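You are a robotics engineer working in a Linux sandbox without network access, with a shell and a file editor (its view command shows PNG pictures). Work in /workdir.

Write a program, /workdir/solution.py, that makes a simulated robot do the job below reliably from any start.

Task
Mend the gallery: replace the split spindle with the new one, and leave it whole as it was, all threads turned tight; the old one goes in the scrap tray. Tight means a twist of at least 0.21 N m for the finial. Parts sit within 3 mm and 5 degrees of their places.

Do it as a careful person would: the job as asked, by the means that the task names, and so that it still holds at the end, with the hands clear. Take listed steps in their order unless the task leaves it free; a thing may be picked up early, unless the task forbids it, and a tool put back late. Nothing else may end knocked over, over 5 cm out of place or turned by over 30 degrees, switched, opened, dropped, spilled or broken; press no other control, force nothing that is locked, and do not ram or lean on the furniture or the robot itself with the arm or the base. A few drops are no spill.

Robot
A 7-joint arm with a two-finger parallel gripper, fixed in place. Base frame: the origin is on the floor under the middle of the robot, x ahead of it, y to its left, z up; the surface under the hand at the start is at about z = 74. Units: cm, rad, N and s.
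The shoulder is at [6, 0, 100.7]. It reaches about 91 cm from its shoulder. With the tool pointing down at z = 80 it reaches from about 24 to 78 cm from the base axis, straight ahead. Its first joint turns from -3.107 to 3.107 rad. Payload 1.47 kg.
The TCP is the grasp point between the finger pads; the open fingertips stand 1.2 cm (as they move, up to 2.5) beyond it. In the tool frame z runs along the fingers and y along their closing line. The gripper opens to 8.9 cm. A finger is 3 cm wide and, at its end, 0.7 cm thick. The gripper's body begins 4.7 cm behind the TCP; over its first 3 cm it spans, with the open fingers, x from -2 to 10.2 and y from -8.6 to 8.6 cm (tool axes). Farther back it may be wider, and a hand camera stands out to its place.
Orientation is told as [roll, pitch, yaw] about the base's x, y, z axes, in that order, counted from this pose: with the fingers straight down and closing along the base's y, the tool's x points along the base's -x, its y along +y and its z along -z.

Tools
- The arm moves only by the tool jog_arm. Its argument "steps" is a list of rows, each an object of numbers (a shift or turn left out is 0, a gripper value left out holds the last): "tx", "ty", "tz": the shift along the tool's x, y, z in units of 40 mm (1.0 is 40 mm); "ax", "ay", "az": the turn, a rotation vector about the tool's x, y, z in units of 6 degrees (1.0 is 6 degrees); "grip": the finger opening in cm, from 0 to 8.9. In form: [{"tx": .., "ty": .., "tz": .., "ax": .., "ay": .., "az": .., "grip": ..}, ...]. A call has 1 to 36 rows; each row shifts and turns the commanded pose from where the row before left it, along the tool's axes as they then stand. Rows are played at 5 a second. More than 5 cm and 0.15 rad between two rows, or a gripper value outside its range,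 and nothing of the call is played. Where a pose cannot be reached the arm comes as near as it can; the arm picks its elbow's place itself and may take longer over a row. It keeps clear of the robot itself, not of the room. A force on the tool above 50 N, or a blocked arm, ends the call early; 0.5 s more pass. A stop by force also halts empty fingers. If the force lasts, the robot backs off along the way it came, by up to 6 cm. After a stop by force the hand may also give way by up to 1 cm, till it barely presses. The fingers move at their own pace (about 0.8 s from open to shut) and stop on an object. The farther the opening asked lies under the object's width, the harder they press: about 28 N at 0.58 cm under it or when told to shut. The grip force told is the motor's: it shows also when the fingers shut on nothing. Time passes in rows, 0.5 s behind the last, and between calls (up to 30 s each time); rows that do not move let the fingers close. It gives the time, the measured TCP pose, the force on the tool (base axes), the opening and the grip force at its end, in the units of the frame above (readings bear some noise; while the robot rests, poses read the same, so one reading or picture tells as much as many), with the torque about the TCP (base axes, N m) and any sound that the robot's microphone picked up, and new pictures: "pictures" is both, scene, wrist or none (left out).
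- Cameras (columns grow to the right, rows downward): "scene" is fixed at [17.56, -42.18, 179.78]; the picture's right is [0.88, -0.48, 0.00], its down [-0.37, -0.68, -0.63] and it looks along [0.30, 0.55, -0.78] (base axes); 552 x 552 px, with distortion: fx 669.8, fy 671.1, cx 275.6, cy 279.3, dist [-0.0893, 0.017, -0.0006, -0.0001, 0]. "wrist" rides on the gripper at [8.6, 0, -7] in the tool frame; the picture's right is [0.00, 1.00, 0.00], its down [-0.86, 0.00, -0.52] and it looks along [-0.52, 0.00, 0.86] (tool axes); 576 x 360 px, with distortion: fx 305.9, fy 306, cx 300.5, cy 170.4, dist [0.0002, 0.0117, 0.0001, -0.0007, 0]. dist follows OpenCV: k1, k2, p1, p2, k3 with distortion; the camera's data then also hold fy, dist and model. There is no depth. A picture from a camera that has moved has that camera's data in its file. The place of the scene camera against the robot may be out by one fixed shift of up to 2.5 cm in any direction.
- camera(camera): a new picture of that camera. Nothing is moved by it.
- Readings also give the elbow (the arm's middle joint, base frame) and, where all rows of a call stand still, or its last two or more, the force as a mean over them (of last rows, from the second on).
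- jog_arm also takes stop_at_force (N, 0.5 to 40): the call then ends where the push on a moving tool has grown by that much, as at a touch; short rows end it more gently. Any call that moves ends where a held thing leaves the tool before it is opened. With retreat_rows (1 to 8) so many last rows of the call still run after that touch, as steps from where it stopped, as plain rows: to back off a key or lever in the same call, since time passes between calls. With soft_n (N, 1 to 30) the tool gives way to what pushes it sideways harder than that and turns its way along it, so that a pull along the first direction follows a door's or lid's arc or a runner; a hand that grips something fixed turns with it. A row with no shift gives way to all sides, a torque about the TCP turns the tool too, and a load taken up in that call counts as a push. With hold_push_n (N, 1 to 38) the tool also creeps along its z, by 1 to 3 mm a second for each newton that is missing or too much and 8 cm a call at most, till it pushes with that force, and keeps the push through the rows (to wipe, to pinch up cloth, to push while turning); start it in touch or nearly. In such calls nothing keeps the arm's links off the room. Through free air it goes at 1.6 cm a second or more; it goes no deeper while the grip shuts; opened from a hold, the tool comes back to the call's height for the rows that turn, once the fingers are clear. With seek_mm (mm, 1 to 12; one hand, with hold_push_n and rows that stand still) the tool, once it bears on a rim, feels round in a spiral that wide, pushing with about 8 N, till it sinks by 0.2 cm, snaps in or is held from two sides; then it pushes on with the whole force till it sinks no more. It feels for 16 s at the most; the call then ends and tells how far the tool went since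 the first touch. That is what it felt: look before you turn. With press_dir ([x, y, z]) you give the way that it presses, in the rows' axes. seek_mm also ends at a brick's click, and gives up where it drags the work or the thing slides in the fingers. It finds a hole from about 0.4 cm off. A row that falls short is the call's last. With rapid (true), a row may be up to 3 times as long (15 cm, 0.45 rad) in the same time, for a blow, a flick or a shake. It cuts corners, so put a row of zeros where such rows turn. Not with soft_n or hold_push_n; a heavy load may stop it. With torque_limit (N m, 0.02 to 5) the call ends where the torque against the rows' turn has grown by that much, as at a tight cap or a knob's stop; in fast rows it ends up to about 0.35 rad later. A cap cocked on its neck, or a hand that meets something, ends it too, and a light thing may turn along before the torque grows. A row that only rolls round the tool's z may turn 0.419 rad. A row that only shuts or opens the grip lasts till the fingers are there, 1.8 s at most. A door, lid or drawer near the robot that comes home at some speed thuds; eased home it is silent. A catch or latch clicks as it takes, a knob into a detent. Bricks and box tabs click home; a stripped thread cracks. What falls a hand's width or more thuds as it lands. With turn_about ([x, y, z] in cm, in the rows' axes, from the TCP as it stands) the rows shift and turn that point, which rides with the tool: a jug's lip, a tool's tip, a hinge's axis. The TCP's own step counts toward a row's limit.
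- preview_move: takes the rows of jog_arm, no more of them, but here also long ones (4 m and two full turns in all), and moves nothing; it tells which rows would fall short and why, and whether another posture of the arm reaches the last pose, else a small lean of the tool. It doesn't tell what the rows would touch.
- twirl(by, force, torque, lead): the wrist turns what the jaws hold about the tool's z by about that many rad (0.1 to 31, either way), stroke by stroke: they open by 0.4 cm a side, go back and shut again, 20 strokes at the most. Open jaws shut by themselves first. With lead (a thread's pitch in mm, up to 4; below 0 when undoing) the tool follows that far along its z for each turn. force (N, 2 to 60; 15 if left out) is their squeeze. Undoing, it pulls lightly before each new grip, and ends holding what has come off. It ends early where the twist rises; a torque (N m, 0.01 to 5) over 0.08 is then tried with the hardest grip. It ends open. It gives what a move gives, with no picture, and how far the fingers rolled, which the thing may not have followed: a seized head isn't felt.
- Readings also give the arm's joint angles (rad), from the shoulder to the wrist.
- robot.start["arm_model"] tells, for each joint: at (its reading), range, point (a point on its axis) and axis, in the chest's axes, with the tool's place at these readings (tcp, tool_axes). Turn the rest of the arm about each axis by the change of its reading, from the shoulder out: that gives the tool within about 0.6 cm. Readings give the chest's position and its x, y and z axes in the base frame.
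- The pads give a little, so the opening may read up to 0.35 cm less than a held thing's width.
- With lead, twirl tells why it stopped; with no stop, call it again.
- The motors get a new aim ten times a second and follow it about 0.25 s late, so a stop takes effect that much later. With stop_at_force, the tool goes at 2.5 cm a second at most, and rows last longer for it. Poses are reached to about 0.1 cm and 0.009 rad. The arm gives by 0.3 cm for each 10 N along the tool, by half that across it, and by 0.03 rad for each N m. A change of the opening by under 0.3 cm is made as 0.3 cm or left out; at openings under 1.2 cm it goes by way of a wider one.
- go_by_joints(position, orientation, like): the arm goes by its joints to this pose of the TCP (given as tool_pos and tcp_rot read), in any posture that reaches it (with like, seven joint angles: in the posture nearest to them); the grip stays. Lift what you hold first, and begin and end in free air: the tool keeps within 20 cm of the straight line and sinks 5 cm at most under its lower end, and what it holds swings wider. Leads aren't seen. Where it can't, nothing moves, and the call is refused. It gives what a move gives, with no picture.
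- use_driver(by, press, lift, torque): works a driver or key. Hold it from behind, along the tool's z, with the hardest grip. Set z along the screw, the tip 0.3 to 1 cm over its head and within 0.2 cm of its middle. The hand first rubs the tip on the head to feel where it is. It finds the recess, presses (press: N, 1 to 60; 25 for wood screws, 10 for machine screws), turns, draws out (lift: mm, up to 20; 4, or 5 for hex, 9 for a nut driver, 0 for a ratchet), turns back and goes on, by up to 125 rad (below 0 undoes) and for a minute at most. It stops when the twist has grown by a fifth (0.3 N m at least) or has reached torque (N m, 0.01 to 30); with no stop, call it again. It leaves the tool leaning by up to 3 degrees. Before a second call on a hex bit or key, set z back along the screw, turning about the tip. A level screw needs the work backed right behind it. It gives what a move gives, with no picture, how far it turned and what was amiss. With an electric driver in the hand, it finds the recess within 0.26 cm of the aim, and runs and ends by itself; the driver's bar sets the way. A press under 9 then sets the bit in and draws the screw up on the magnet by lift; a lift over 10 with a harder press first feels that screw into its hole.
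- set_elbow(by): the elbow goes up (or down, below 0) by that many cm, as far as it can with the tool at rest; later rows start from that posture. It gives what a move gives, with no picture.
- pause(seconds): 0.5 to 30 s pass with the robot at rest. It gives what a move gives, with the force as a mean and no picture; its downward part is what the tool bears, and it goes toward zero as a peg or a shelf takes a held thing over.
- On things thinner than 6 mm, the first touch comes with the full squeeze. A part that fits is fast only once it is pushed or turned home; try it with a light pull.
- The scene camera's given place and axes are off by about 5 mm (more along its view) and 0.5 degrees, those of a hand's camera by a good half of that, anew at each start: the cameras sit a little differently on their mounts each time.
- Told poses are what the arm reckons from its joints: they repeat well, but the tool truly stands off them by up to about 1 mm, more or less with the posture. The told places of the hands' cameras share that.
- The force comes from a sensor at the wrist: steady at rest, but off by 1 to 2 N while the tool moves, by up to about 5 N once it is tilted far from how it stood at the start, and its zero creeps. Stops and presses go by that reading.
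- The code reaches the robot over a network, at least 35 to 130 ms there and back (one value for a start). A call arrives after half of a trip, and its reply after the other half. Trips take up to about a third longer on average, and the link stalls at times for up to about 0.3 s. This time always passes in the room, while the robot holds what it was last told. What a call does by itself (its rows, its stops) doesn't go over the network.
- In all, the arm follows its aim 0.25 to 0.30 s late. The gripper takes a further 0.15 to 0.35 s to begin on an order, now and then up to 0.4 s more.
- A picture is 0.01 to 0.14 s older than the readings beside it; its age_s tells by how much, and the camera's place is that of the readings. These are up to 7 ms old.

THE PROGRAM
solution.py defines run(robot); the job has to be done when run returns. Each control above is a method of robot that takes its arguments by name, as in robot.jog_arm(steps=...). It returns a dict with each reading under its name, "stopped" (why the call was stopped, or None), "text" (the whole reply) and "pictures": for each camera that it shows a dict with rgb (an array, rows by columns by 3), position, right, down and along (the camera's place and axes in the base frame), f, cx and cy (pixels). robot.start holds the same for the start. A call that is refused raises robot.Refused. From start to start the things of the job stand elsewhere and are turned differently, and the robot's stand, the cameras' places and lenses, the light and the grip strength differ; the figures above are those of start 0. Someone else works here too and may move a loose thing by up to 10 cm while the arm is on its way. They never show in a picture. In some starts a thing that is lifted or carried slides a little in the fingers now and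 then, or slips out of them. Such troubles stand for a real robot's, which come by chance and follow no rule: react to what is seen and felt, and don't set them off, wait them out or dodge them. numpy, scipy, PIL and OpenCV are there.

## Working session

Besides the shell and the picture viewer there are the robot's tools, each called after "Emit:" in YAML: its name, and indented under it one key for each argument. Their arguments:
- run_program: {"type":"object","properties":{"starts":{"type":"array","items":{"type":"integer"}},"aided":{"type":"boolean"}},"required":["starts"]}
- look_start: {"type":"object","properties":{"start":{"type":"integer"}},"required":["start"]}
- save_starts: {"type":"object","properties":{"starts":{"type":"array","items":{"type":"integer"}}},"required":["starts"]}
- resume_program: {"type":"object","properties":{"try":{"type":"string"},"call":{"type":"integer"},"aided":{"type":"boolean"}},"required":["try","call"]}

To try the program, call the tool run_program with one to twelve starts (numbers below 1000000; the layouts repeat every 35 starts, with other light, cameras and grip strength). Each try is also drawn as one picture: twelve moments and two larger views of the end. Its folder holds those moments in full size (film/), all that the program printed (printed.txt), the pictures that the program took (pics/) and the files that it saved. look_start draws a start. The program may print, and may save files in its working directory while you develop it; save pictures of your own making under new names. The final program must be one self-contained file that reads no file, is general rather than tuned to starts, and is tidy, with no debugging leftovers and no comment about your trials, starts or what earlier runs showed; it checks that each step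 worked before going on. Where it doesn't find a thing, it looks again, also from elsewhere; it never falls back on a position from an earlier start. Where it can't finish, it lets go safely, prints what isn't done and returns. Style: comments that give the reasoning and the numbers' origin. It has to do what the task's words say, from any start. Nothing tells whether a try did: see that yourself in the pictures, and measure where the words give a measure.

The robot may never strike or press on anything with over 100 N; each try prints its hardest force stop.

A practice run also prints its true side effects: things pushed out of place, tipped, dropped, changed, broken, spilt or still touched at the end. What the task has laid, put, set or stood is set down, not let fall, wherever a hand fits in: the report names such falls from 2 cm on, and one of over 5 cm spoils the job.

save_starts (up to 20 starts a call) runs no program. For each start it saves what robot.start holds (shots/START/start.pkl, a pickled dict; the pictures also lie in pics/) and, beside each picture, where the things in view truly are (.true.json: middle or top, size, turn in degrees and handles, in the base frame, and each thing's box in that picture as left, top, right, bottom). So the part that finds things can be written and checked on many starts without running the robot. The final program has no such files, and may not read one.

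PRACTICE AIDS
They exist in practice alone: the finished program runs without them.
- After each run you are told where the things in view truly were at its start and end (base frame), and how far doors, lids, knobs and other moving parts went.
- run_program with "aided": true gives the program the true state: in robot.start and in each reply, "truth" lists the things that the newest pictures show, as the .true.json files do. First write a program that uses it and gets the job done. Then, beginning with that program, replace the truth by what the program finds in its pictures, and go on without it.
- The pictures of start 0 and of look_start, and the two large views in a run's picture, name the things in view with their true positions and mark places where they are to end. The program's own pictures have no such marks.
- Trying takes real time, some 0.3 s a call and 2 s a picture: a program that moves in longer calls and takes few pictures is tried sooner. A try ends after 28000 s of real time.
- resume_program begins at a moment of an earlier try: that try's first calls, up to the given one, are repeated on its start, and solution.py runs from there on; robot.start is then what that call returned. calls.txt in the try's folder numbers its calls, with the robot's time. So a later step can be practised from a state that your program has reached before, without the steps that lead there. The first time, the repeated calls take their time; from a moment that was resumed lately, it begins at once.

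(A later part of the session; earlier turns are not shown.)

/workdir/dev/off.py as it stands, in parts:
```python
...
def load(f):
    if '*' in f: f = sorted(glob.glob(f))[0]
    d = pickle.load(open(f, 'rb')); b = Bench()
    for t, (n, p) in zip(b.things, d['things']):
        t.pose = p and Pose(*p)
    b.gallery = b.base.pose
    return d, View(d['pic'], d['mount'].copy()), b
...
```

Emit:
run_program:
  starts: [99,100,101,102,103,104,105,106,107,108,109,110]

```text
start 99: the program ran to its end; ended at 821 s after 426 calls; force stops 0; side effects: none; picture: runs/052_start99/film.png
truly, at the start (base frame, cm): spindle middle [58.0, 41.0, 78.5], turned -90.0 degrees; spindle middle [58.0, 36.0, 78.5], turned -90.0 degrees; spindle middle [58.0, 31.0, 78.5], turned -90.0 degrees; spindle middle [46.0, 50.6, 78.7], turned -85.0 degrees; spindle middle [58.0, 21.0, 78.5], turned -90.0 degrees; top rail middle [58.0, 31.0, 82.0], turned -90.0 degrees; capping middle [58.0, 31.0, 83.2], turned -90.0 degrees; finial middle [58.0, 46.0, 85.7], turned -90.0 degrees; finial middle [58.0, 16.0, 85.7], turned -90.0 degrees; split spindle middle [58.0, 26.0, 78.5], turned -90.0 degrees; scrap tray top [62.0, 1.0, 74.4], turned -90.0 degrees; spindle block middle [46.0, 50.6, 75.2], turned -80.0 degrees
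truly, at the end (base frame, cm): spindle middle [58.0, 41.0, 78.5], turned -90.0 degrees; spindle middle [58.0, 36.0, 78.5], turned -90.0 degrees; spindle middle [58.0, 31.0, 78.5], turned -90.0 degrees; spindle middle [58.0, 26.0, 78.5], turned -127.0 degrees; spindle middle [58.0, 21.0, 78.5], turned -90.0 degrees; top rail middle [58.0, 31.1, 82.0], turned -90.0 degrees; capping middle [58.1, 31.0, 83.2], turned -90.0 degrees; finial middle [58.0, 46.0, 85.7], turned 13.0 degrees; finial middle [58.0, 16.0, 85.7], turned 20.0 degrees; split spindle middle [60.4, 1.0, 75.3], turned -90.0 degrees; scrap tray top [62.0, 1.0, 74.4], turned -90.0 degrees; spindle block middle [46.0, 50.6, 75.2], turned -80.0 degrees; scrap tray middle [62.0, 1.0, 75.7], turned -90.0 degrees; leaflet middle [88.0, 28.2, 87.3], turned -96.0 degrees

start 100: the program ran to its end; ended at 765 s after 414 calls; force stops 0; side effects: none; picture: runs/052_start100/film.png
truly, at the start (base frame, cm): spindle middle [58.0, 36.0, 78.5], turned -90.0 degrees; spindle middle [58.0, 31.0, 78.5], turned -90.0 degrees; spindle middle [58.0, 26.0, 78.5], turned -90.0 degrees; spindle middle [63.8, 51.3, 78.7], turned -71.0 degrees; spindle middle [58.0, 16.0, 78.5], turned -90.0 degrees; top rail middle [58.0, 26.0, 82.0], turned -90.0 degrees; capping middle [58.0, 26.0, 83.2], turned -90.0 degrees; finial middle [58.0, 41.0, 85.7], turned -90.0 degrees; finial middle [58.0, 11.0, 85.7], turned -90.0 degrees; split spindle middle [58.0, 21.0, 78.5], turned -90.0 degrees; scrap tray top [62.0, -4.0, 74.4], turned -90.0 degrees; scrap tray middle [62.0, -4.0, 75.7], turned -90.0 degrees
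truly, at the end (base frame, cm): spindle middle [58.0, 36.0, 78.5], turned -90.0 degrees; spindle middle [58.0, 31.0, 78.5], turned -90.0 degrees; spindle middle [58.0, 26.0, 78.5], turned -90.0 degrees; spindle middle [58.0, 21.0, 78.5], turned -112.0 degrees; spindle middle [58.0, 16.0, 78.5], turned -90.0 degrees; capping middle [58.0, 25.9, 83.2], turned -90.0 degrees; finial middle [58.0, 41.0, 85.7], turned 30.0 degrees; finial middle [58.0, 11.0, 85.7], turned 31.0 degrees; split spindle middle [60.1, -4.0, 75.3], turned -90.0 degrees; scrap tray top [62.1, -4.0, 74.4], turned -90.0 degrees; spindle block middle [63.8, 51.3, 75.2], turned -66.0 degrees; scrap tray middle [62.1, -4.0, 75.7], turned -90.0 degrees; leaflet middle [84.4, 17.5, 87.3], turned -91.0 degrees

start 101: the program ran to its end; ended at 799 s after 422 calls; force stops 0; side effects: none; picture: runs/052_start101/film.png
truly, at the start (base frame, cm): spindle middle [53.0, 36.0, 78.5], turned -90.0 degrees; spindle middle [53.0, 31.0, 78.5], turned -90.0 degrees; spindle middle [53.0, 26.0, 78.5], turned -90.0 degrees; spindle middle [45.9, 52.4, 78.7], turned -57.0 degrees; spindle middle [53.0, 16.0, 78.5], turned -90.0 degrees; top rail middle [53.0, 26.0, 82.0], turned -90.0 degrees; capping middle [53.0, 26.0, 83.2], turned -90.0 degrees; finial middle [53.0, 41.0, 85.7], turned -90.0 degrees; finial middle [53.0, 11.0, 85.7], turned -90.0 degrees; split spindle middle [53.0, 21.0, 78.5], turned -90.0 degrees; scrap tray top [57.0, -4.0, 74.4], turned -90.0 degrees; scrap tray middle [57.0, -4.0, 75.7], turned -90.0 degrees
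truly, at the end (base frame, cm): spindle middle [53.0, 36.0, 78.5], turned -90.0 degrees; spindle middle [53.0, 31.0, 78.5], turned -90.0 degrees; spindle middle [53.0, 26.0, 78.5], turned -90.0 degrees; spindle middle [53.0, 21.0, 78.5], turned -109.0 degrees; spindle middle [53.0, 16.0, 78.5], turned -90.0 degrees; top rail middle [53.1, 26.0, 82.0], turned -90.0 degrees; capping middle [53.1, 25.9, 83.2], turned -90.0 degrees; finial middle [53.0, 41.0, 85.7], turned 29.0 degrees; finial middle [53.0, 11.0, 85.7], turned 28.0 degrees; split spindle middle [55.4, -4.2, 75.3], turned -90.0 degrees; scrap tray top [57.0, -4.0, 74.4], turned -90.0 degrees; spindle block middle [45.9, 52.4, 75.2], turned -52.0 degrees; scrap tray middle [57.0, -4.0, 75.7], turned -90.0 degrees; leaflet middle [81.0, 29.1, 87.3], turned -75.0 degrees
Mishap: the capping is not seen in its place.

start 102: the program ran to its end; ended at 806 s after 447 calls; force stops 0; side effects: none; picture: runs/052_start102/film.png
truly, at the start (base frame, cm): spindle middle [48.0, 31.0, 78.5], turned -90.0 degrees; spindle middle [48.0, 26.0, 78.5], turned -90.0 degrees; spindle middle [48.0, 21.0, 78.5], turned -90.0 degrees; spindle middle [40.8, 46.2, 78.7], turned -130.0 degrees; spindle middle [48.0, 11.0, 78.5], turned -90.0 degrees; top rail middle [48.0, 21.0, 82.0], turned -90.0 degrees; capping middle [48.0, 21.0, 83.2], turned -90.0 degrees; finial middle [48.0, 36.0, 85.7], turned -90.0 degrees; finial middle [48.0, 6.0, 85.7], turned -90.0 degrees; split spindle middle [48.0, 16.0, 78.5], turned -90.0 degrees; scrap tray top [52.0, -9.0, 74.4], turned -90.0 degrees; scrap tray middle [52.0, -9.0, 75.7], turned -90.0 degrees
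truly, at the end (base frame, cm): spindle middle [48.0, 31.0, 78.5], turned -90.0 degrees; spindle middle [48.0, 26.0, 78.5], turned -90.0 degrees; spindle middle [48.0, 21.0, 78.5], turned -90.0 degrees; spindle middle [48.0, 16.0, 78.5], turned 177.0 degrees; spindle middle [48.0, 11.0, 78.5], turned -90.0 degrees; top rail middle [48.0, 21.0, 82.0], turned -90.0 degrees; capping middle [48.0, 21.0, 83.2], turned -90.0 degrees; finial middle [48.0, 36.0, 85.7], turned 26.0 degrees; finial middle [48.0, 6.0, 85.7], turned 33.0 degrees; split spindle middle [50.8, -8.8, 75.3], turned -90.0 degrees; scrap tray top [52.1, -9.0, 74.4], turned -90.0 degrees; spindle block middle [40.8, 46.2, 75.2], turned -125.0 degrees; scrap tray middle [52.1, -9.0, 75.7], turned -90.0 degrees; leaflet middle [76.2, 30.2, 87.3], turned -104.0 degrees
Mishap: the capping has slipped out of the fingers.

start 103: the program ran to its end; ended at 816 s after 443 calls; force stops 0; side effects: none; picture: runs/052_start103/film.png
truly, at the start (base frame, cm): spindle middle [58.0, 36.0, 78.5], turned -90.0 degrees; spindle middle [58.0, 31.0, 78.5], turned -90.0 degrees; spindle middle [58.0, 26.0, 78.5], turned -90.0 degrees; spindle middle [50.3, 44.1, 78.7], turned -126.0 degrees; spindle middle [58.0, 16.0, 78.5], turned -90.0 degrees; top rail middle [58.0, 26.0, 82.0], turned -90.0 degrees; capping middle [58.0, 26.0, 83.2], turned -90.0 degrees; finial middle [58.0, 41.0, 85.7], turned -90.0 degrees; finial middle [58.0, 11.0, 85.7], turned -90.0 degrees; split spindle middle [58.0, 21.0, 78.5], turned -90.0 degrees; scrap tray top [62.0, -4.0, 74.4], turned -90.0 degrees
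truly, at the end (base frame, cm): spindle middle [58.0, 36.0, 78.5], turned -90.0 degrees; spindle middle [58.0, 31.0, 78.5], turned -90.0 degrees; spindle middle [58.0, 26.0, 78.5], turned -92.0 degrees; spindle middle [58.0, 21.0, 78.5], turned -174.0 degrees; spindle middle [58.0, 16.0, 78.5], turned -90.0 degrees; top rail middle [58.0, 26.0, 82.0], turned -90.0 degrees; capping middle [58.0, 26.0, 83.2], turned -90.0 degrees; finial middle [58.0, 41.0, 85.7], turned 37.0 degrees; finial middle [58.0, 11.0, 85.7], turned 33.0 degrees; split spindle middle [61.3, -3.9, 75.3], turned -90.0 degrees; scrap tray top [62.1, -4.0, 74.4], turned -90.0 degrees; spindle block middle [50.3, 44.1, 75.2], turned -121.0 degrees; leaflet middle [82.9, 36.0, 87.3], turned -81.0 degrees; scrap tray middle [62.1, -4.0, 75.7], turned -90.0 degrees

start 104: the program ran to its end; ended at 811 s after 419 calls; force stops 0; side effects: none; picture: runs/052_start104/film.png
truly, at the start (base frame, cm): spindle middle [58.0, 31.0, 78.5], turned -90.0 degrees; spindle middle [58.0, 26.0, 78.5], turned -90.0 degrees; spindle middle [58.0, 21.0, 78.5], turned -90.0 degrees; spindle middle [50.5, 37.4, 78.7], turned -84.0 degrees; spindle middle [58.0, 11.0, 78.5], turned -90.0 degrees; top rail middle [58.0, 21.0, 82.0], turned -90.0 degrees; capping middle [58.0, 21.0, 83.2], turned -90.0 degrees; finial middle [58.0, 36.0, 85.7], turned -90.0 degrees; finial middle [58.0, 6.0, 85.7], turned -90.0 degrees; split spindle middle [58.0, 16.0, 78.5], turned -90.0 degrees; scrap tray top [62.0, -9.0, 74.4], turned -90.0 degrees; spindle block middle [50.5, 37.4, 75.2], turned -79.0 degrees
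truly, at the end (base frame, cm): spindle middle [58.0, 31.0, 78.5], turned -90.0 degrees; spindle middle [58.0, 26.0, 78.5], turned -90.0 degrees; spindle middle [58.0, 21.0, 78.5], turned -90.0 degrees; spindle middle [58.0, 16.0, 78.5], turned -124.0 degrees; spindle middle [58.0, 11.0, 78.5], turned -90.0 degrees; top rail middle [58.1, 20.9, 82.0], turned -90.0 degrees; capping middle [58.1, 20.9, 83.2], turned -90.0 degrees; finial middle [58.0, 36.0, 85.7], turned 28.0 degrees; finial middle [58.0, 6.0, 85.7], turned 29.0 degrees; split spindle middle [60.6, -9.0, 75.3], turned -89.0 degrees; scrap tray top [62.0, -9.0, 74.4], turned -90.0 degrees; spindle block middle [50.5, 37.4, 75.2], turned -79.0 degrees; scrap tray middle [62.0, -9.0, 75.7], turned -90.0 degrees; leaflet middle [83.8, 33.2, 87.3], turned -81.0 degrees
Mishap: the capping is not seen in its place.

start 105: the program ran to its end; ended at 814 s after 436 calls; force stops 0; side effects: none; picture: runs/052_start105/film.png
truly, at the start (base frame, cm): spindle middle [53.0, 41.0, 78.5], turned -90.0 degrees; spindle middle [53.0, 36.0, 78.5], turned -90.0 degrees; spindle middle [53.0, 31.0, 78.5], turned -90.0 degrees; spindle middle [60.9, 51.5, 78.7], turned -111.0 degrees; spindle middle [53.0, 21.0, 78.5], turned -90.0 degrees; top rail middle [53.0, 31.0, 82.0], turned -90.0 degrees; capping middle [53.0, 31.0, 83.2], turned -90.0 degrees; finial middle [53.0, 46.0, 85.7], turned -90.0 degrees; finial middle [53.0, 16.0, 85.7], turned -90.0 degrees; split spindle middle [53.0, 26.0, 78.5], turned -90.0 degrees; scrap tray top [57.0, 1.0, 74.4], turned -90.0 degrees; scrap tray middle [57.0, 1.0, 75.7], turned -90.0 degrees
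truly, at the end (base frame, cm): spindle middle [53.0, 41.0, 78.5], turned -90.0 degrees; spindle middle [53.0, 36.0, 78.5], turned -90.0 degrees; spindle middle [53.0, 31.0, 78.5], turned -90.0 degrees; spindle middle [53.0, 26.0, 78.5], turned -154.0 degrees; spindle middle [53.0, 21.0, 78.5], turned -90.0 degrees; top rail middle [52.9, 31.0, 82.0], turned -90.0 degrees; capping middle [53.0, 31.1, 83.2], turned -90.0 degrees; finial middle [53.0, 46.0, 85.7], turned 20.0 degrees; finial middle [53.0, 16.0, 85.7], turned 21.0 degrees; split spindle middle [56.2, 0.7, 75.3], turned -87.0 degrees; scrap tray top [57.0, 1.0, 74.4], turned -90.0 degrees; spindle block middle [60.9, 51.5, 75.2], turned -106.0 degrees; scrap tray middle [57.0, 1.0, 75.7], turned -90.0 degrees

start 106: the program ran to its end; ended at 799 s after 436 calls; force stops 0; side effects: none; picture: runs/052_start106/film.png
truly, at the start (base frame, cm): spindle middle [53.0, 46.0, 78.5], turned -90.0 degrees; spindle middle [53.0, 41.0, 78.5], turned -90.0 degrees; spindle middle [53.0, 36.0, 78.5], turned -90.0 degrees; spindle middle [60.7, 53.7, 78.7], turned -83.0 degrees; spindle middle [53.0, 26.0, 78.5], turned -90.0 degrees; top rail middle [53.0, 36.0, 82.0], turned -90.0 degrees; capping middle [53.0, 36.0, 83.2], turned -90.0 degrees; finial middle [53.0, 51.0, 85.7], turned -90.0 degrees; finial middle [53.0, 21.0, 85.7], turned -90.0 degrees; split spindle middle [53.0, 31.0, 78.5], turned -90.0 degrees; scrap tray top [57.0, 6.0, 74.4], turned -90.0 degrees; scrap tray middle [57.0, 6.0, 75.7], turned -90.0 degrees
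truly, at the end (base frame, cm): spindle middle [53.0, 46.0, 78.5], turned -90.0 degrees; spindle middle [53.0, 41.0, 78.5], turned -90.0 degrees; spindle middle [53.0, 36.0, 78.5], turned -90.0 degrees; spindle middle [53.0, 31.0, 78.5], turned -128.0 degrees; spindle middle [53.0, 26.0, 78.5], turned -90.0 degrees; top rail middle [53.0, 36.0, 82.0], turned -90.0 degrees; capping middle [53.0, 35.9, 83.2], turned -90.0 degrees; finial middle [53.0, 51.0, 85.7], turned 44.0 degrees; finial middle [53.0, 21.0, 85.7], turned 46.0 degrees; split spindle middle [55.4, 6.0, 75.3], turned -90.0 degrees; scrap tray top [57.0, 6.0, 74.4], turned -90.0 degrees; spindle block middle [60.7, 53.7, 75.2], turned -78.0 degrees; scrap tray middle [57.0, 6.0, 75.7], turned -90.0 degrees
Mishap: the fingers did not close on the capping.

start 107: the program ran to its end; ended at 1115 s after 558 calls; force stops 0; side effects: none; picture: runs/052_start107/film.png
truly, at the start (base frame, cm): spindle middle [73.5, -1.4, 78.5], turned -135.0 degrees; spindle middle [70.0, -4.9, 78.5], turned -135.0 degrees; spindle middle [66.5, -8.5, 78.5], turned -135.0 degrees; spindle middle [86.5, 3.5, 78.7], turned -140.0 degrees; spindle middle [59.4, -15.5, 78.5], turned -135.0 degrees; top rail middle [66.5, -8.5, 82.0], turned -135.0 degrees; capping middle [66.5, -8.5, 83.2], turned -135.0 degrees; finial middle [77.1, 2.1, 85.7], turned -135.0 degrees; finial middle [55.9, -19.1, 85.7], turned -135.0 degrees; split spindle middle [62.9, -12.0, 78.5], turned -135.0 degrees; scrap tray top [48.1, -32.5, 74.4], turned -135.0 degrees
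truly, at the end (base frame, cm): spindle middle [73.6, -1.4, 78.5], turned -135.0 degrees; spindle middle [70.0, -4.9, 78.5], turned -135.0 degrees; spindle middle [66.5, -8.5, 78.5], turned -135.0 degrees; spindle middle [63.0, -12.0, 78.5], turned 172.0 degrees; spindle middle [59.4, -15.5, 78.5], turned -135.0 degrees; top rail middle [66.5, -8.4, 82.0], turned -135.0 degrees; capping middle [66.5, -8.5, 83.2], turned -135.0 degrees; finial middle [77.1, 2.1, 85.7], turned -35.0 degrees; finial middle [55.9, -19.1, 85.7], turned -32.0 degrees; split spindle middle [47.0, -31.5, 75.3], turned -135.0 degrees; scrap tray top [48.2, -32.6, 74.4], turned -135.0 degrees; spindle block middle [86.5, 3.5, 75.2], turned -135.0 degrees; scrap tray middle [48.2, -32.6, 75.7], turned -135.0 degrees
Mishap: the new spindle jams in its socket.

start 108: the program ran to its end; ended at 773 s after 421 calls; force stops 0; side effects: none; picture: runs/052_start108/film.png
truly, at the start (base frame, cm): spindle middle [48.0, 41.0, 78.5], turned -90.0 degrees; spindle middle [48.0, 36.0, 78.5], turned -90.0 degrees; spindle middle [48.0, 31.0, 78.5], turned -90.0 degrees; spindle middle [40.6, 55.4, 78.7], turned -54.0 degrees; spindle middle [48.0, 21.0, 78.5], turned -90.0 degrees; top rail middle [48.0, 31.0, 82.0], turned -90.0 degrees; capping middle [48.0, 31.0, 83.2], turned -90.0 degrees; finial middle [48.0, 46.0, 85.7], turned -90.0 degrees; finial middle [48.0, 16.0, 85.7], turned -90.0 degrees; split spindle middle [48.0, 26.0, 78.5], turned -90.0 degrees; scrap tray top [52.0, 1.0, 74.4], turned -90.0 degrees
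truly, at the end (base frame, cm): spindle middle [48.0, 41.0, 78.5], turned -90.0 degrees; spindle middle [48.0, 36.0, 78.5], turned -90.0 degrees; spindle middle [48.0, 31.0, 78.5], turned -90.0 degrees; spindle middle [48.0, 26.0, 78.5], turned -112.0 degrees; spindle middle [48.0, 21.0, 78.5], turned -90.0 degrees; top rail middle [48.0, 30.9, 82.0], turned -90.0 degrees; capping middle [48.0, 31.0, 83.2], turned -90.0 degrees; finial middle [48.0, 46.0, 85.7], turned 47.0 degrees; finial middle [48.0, 16.0, 85.7], turned 51.0 degrees; split spindle middle [50.2, 0.7, 75.3], turned -96.0 degrees; scrap tray top [52.1, 1.0, 74.4], turned -90.0 degrees; spindle block middle [40.6, 55.4, 75.2], turned -49.0 degrees; scrap tray middle [52.1, 1.0, 75.7], turned -90.0 degrees; leaflet middle [73.6, 43.3, 87.3], turned -95.0 degrees

start 109: the program ran to its end; ended at 919 s after 484 calls; force stops 0; side effects: none; picture: runs/052_start109/film.png
truly, at the start (base frame, cm): spindle middle [53.0, 36.0, 78.5], turned -90.0 degrees; spindle middle [53.0, 31.0, 78.5], turned -90.0 degrees; spindle middle [53.0, 26.0, 78.5], turned -90.0 degrees; spindle middle [46.8, 54.2, 78.7], turned -55.0 degrees; spindle middle [53.0, 16.0, 78.5], turned -90.0 degrees; top rail middle [53.0, 26.0, 82.0], turned -90.0 degrees; capping middle [53.0, 26.0, 83.2], turned -90.0 degrees; finial middle [53.0, 41.0, 85.7], turned -90.0 degrees; finial middle [53.0, 11.0, 85.7], turned -90.0 degrees; split spindle middle [53.0, 21.0, 78.5], turned -90.0 degrees; scrap tray top [57.0, -4.0, 74.4], turned -90.0 degrees; scrap tray middle [57.0, -4.0, 75.7], turned -90.0 degrees
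truly, at the end (base frame, cm): spindle middle [53.0, 36.0, 78.5], turned -90.0 degrees; spindle middle [53.0, 31.0, 78.5], turned -90.0 degrees; spindle middle [53.0, 26.0, 78.5], turned -90.0 degrees; spindle middle [53.0, 21.0, 78.5], turned -108.0 degrees; spindle middle [53.0, 16.0, 78.5], turned -90.0 degrees; top rail middle [53.1, 26.1, 82.0], turned -90.0 degrees; capping middle [53.0, 25.9, 83.2], turned -90.0 degrees; finial middle [53.0, 41.0, 85.7], turned 19.0 degrees; finial middle [53.0, 11.0, 85.7], turned -24.0 degrees; split spindle middle [55.7, -4.0, 75.3], turned -90.0 degrees; scrap tray top [57.0, -4.0, 74.4], turned -90.0 degrees; spindle block middle [46.8, 54.2, 75.2], turned -50.0 degrees; scrap tray middle [57.0, -4.0, 75.7], turned -90.0 degrees; leaflet middle [83.7, 29.2, 87.3], turned -97.0 degrees
Mishap: the finial has to be gripped another way.
Mishap: the finial has to be gripped another way.

start 110: the program ran to its end; ended at 1025 s after 504 calls; force stops 0; side effects: none; picture: runs/052_start110/film.png
truly, at the start (base frame, cm): spindle middle [58.0, 46.0, 78.5], turned -90.0 degrees; spindle middle [58.0, 41.0, 78.5], turned -90.0 degrees; spindle middle [58.0, 36.0, 78.5], turned -90.0 degrees; spindle middle [60.5, 61.8, 78.7], turned -100.0 degrees; spindle middle [58.0, 26.0, 78.5], turned -90.0 degrees; top rail middle [58.0, 36.0, 82.0], turned -90.0 degrees; capping middle [58.0, 36.0, 83.2], turned -90.0 degrees; finial middle [58.0, 51.0, 85.7], turned -90.0 degrees; finial middle [58.0, 21.0, 85.7], turned -90.0 degrees; split spindle middle [58.0, 31.0, 78.5], turned -90.0 degrees; scrap tray top [62.0, 6.0, 74.4], turned -90.0 degrees; scrap tray middle [62.0, 6.0, 75.7], turned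 -90.0 degrees
truly, at the end (base frame, cm): spindle middle [58.0, 46.0, 78.5], turned -90.0 degrees; spindle middle [58.0, 41.0, 78.5], turned -90.0 degrees; spindle middle [58.0, 36.0, 78.5], turned -90.0 degrees; spindle middle [58.0, 31.0, 78.5], turned -150.0 degrees; spindle middle [58.0, 26.0, 78.5], turned -90.0 degrees; top rail middle [58.1, 36.1, 82.0], turned -90.0 degrees; capping middle [58.1, 36.1, 83.2], turned -90.0 degrees; finial middle [58.0, 51.0, 85.7], turned 8.0 degrees; finial middle [58.0, 21.0, 85.7], turned 23.0 degrees; split spindle middle [60.5, 6.0, 75.3], turned -90.0 degrees; scrap tray top [62.1, 6.0, 74.4], turned -90.0 degrees; spindle block middle [60.5, 61.8, 75.2], turned -95.0 degrees; scrap tray middle [62.1, 6.0, 75.7], turned -90.0 degrees
```

```bash
cd /workdir; python3 - <<'EOF'
import glob
from PIL import Image, ImageDraw
def pics(s): return sorted(glob.glob(f'runs/052_start{s}/pics/*_wrist.png'))
sel = pics(101)[-2:] + pics(104)[-2:]
for s in (106, 109): print(s, [p.split('/')[-1][:3] for p in pics(s)])
W = Image.new('RGB', (576*2, 360*2))
for i, f in enumerate(sel):
    im = Image.open(f).convert('RGB'); ImageDraw.Draw(im).text((4, 4), f[5:], fill='yellow'); W.paste(im, ((i%2)*576, (i//2)*360))
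W.save('dev/m52.png')
ims = []
for s in (106, 109):
    ps = pics(s)[7:]
    ims += ps[:0] + (ps if len(ps) <= 24 else ps[-24:])
W = Image.new('RGB', (288*5, 180*((len(ims)+4)//5)))
for i, f in enumerate(ims):
    im = Image.open(f).convert('RGB').resize((288, 180)); ImageDraw.Draw(im).text((4, 4), f[14:17] + ' ' + f.split('/')[-1][:3], fill='yellow'); W.paste(im, ((i%5)*288, (i//5)*180))
W.save('dev/m52b.png')
EOF
```

```text
106 ['000', '006', '010', '013', '017', '021', '025', '176', '179', '193', '203', '206', '209', '229', '233', '259', '262', '274', '278', '281', '306', '310', '405', '409', '486']
109 ['000', '006', '010', '014', '020', '024', '028', '178', '181', '195', '203', '206', '209', '235', '238', '264', '267', '293', '298', '302', '305', '323', '326', '329', '347', '350', '356', '359', '362', '365', '443', '446', '535']
```

View /workdir/dev/m52.png

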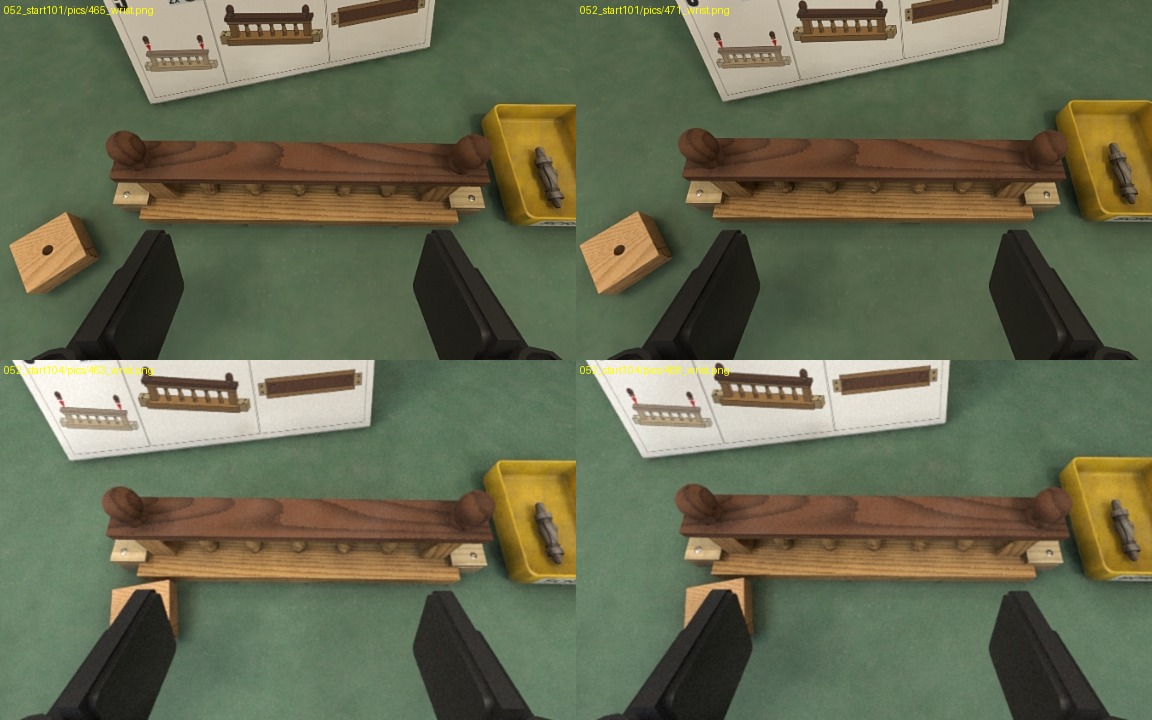

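View /workdir/dev/m52b.png

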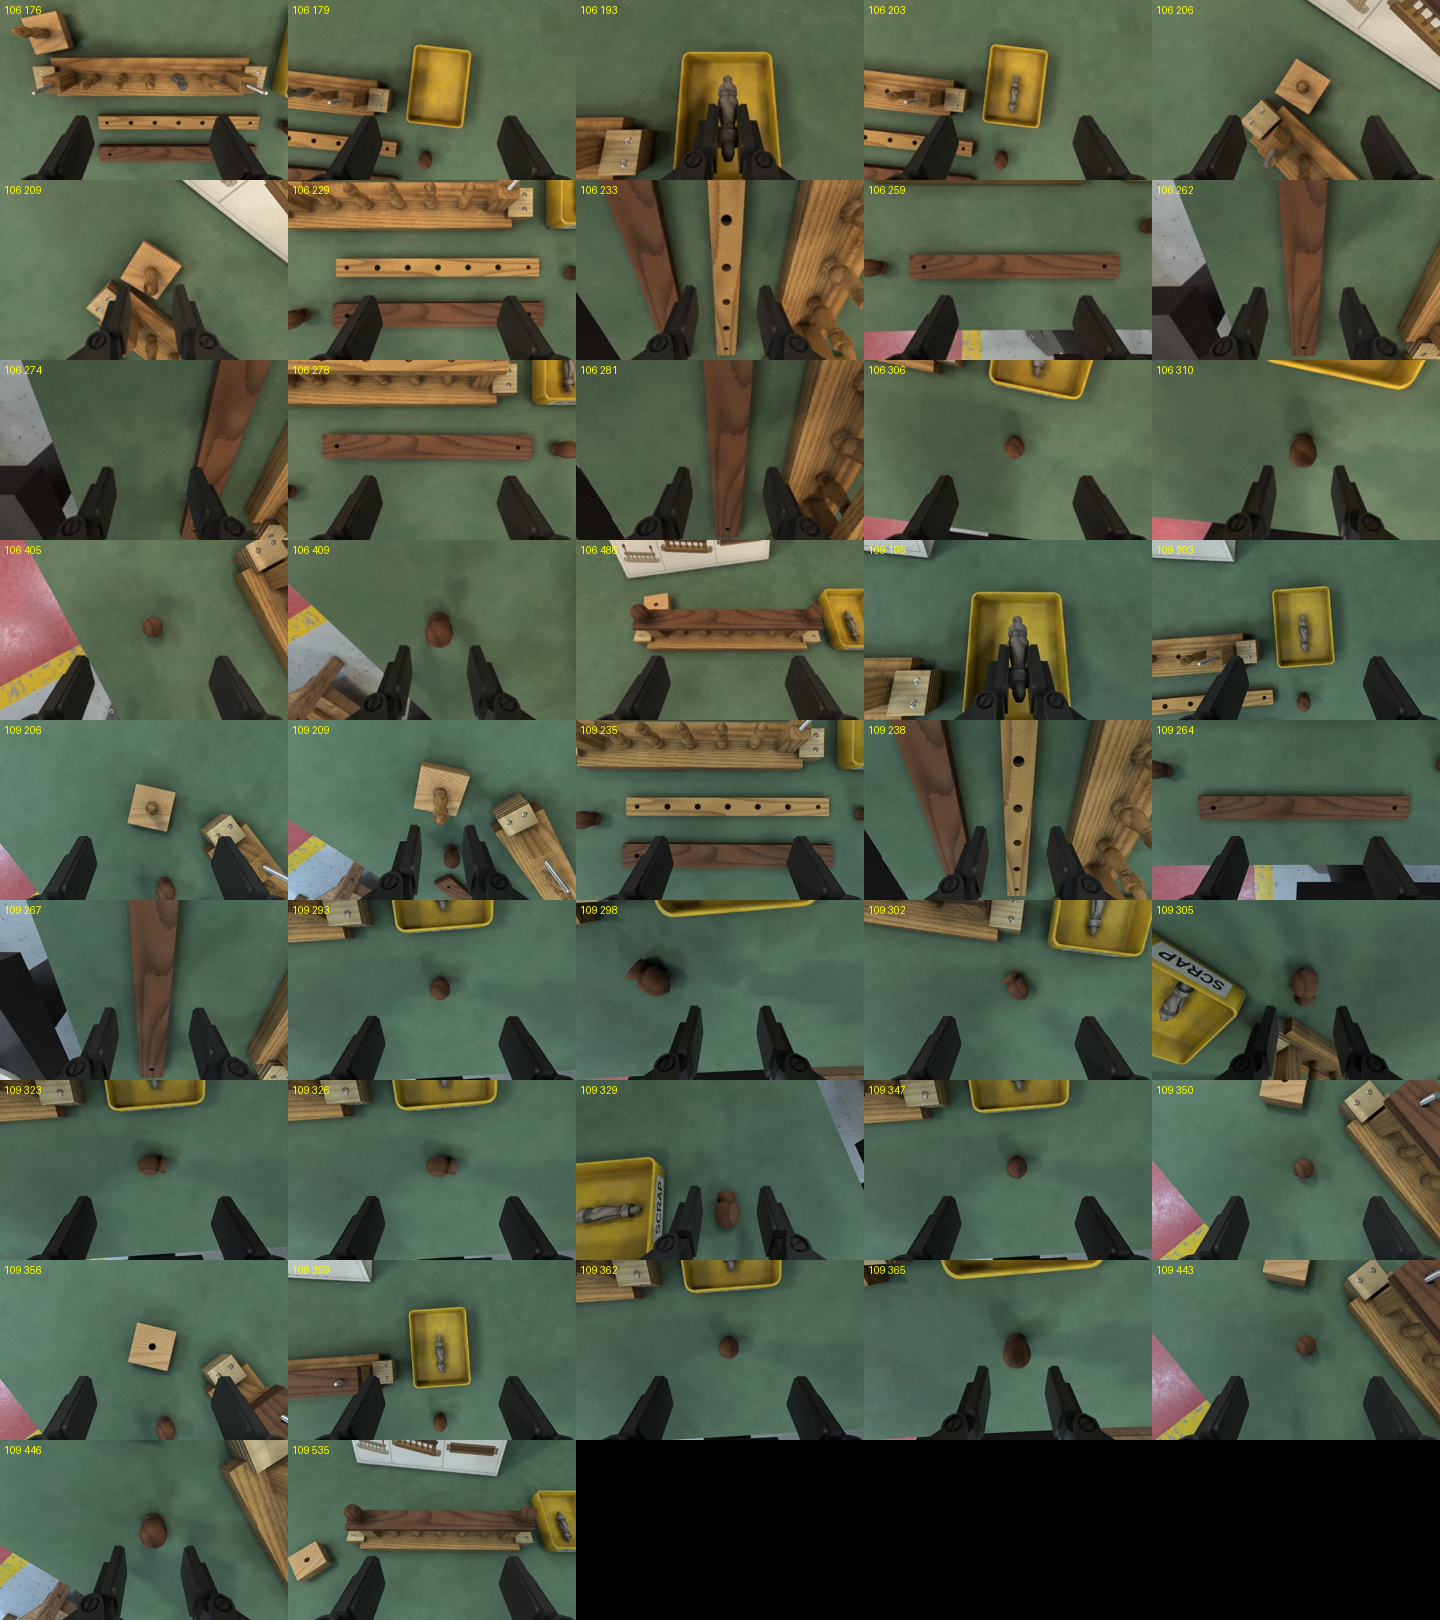

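```bash
cd /workdir; python3 - <<'EOF'
import glob, json, numpy as np
for s in (101, 104):
    a, b = [json.load(open(f)) for f in sorted(glob.glob(f'runs/052_start{s}/pics/*_wrist.json'))[-2:]]
    print(s, {k: (a[k], b[k]) for k in a if k in ('position', 'along', 'age_s')})
    print('  turn', np.linalg.norm(np.subtract(a['along'], b['along'])), 'px', 306 * np.linalg.norm(np.subtract(a['along'], b['along'])))
EOF
tail -9 runs/052_start101/calls.txt
```

```text
101 {'position': ([40.31, 25.8, 109.52], [40.31, 26.07, 109.44]), 'along': ([0.4067, 0.007, -0.9136], [0.405, -0.0026, -0.9143]), 'age_s': (0.039, 0.041)}
  turn 0.009774456506629921 px 2.990983691028756
104 {'position': ([45.33, 20.93, 109.39], [45.37, 20.91, 109.4]), 'along': ([0.4055, 0.0005, -0.9141], [0.4034, 0.0004, -0.915]), 'age_s': (0.028, 0.05)}
  turn 0.0022869193252059014 px 0.6997973135130058
414 779.0 s jog_arm
415 787.5 s jog_arm
416 788.7 s jog_arm
417 788.8 s camera
418 790.2 s jog_arm
419 794.1 s go_by_joints
420 797.5 s jog_arm
421 798.7 s jog_arm
422 798.8 s camera
```

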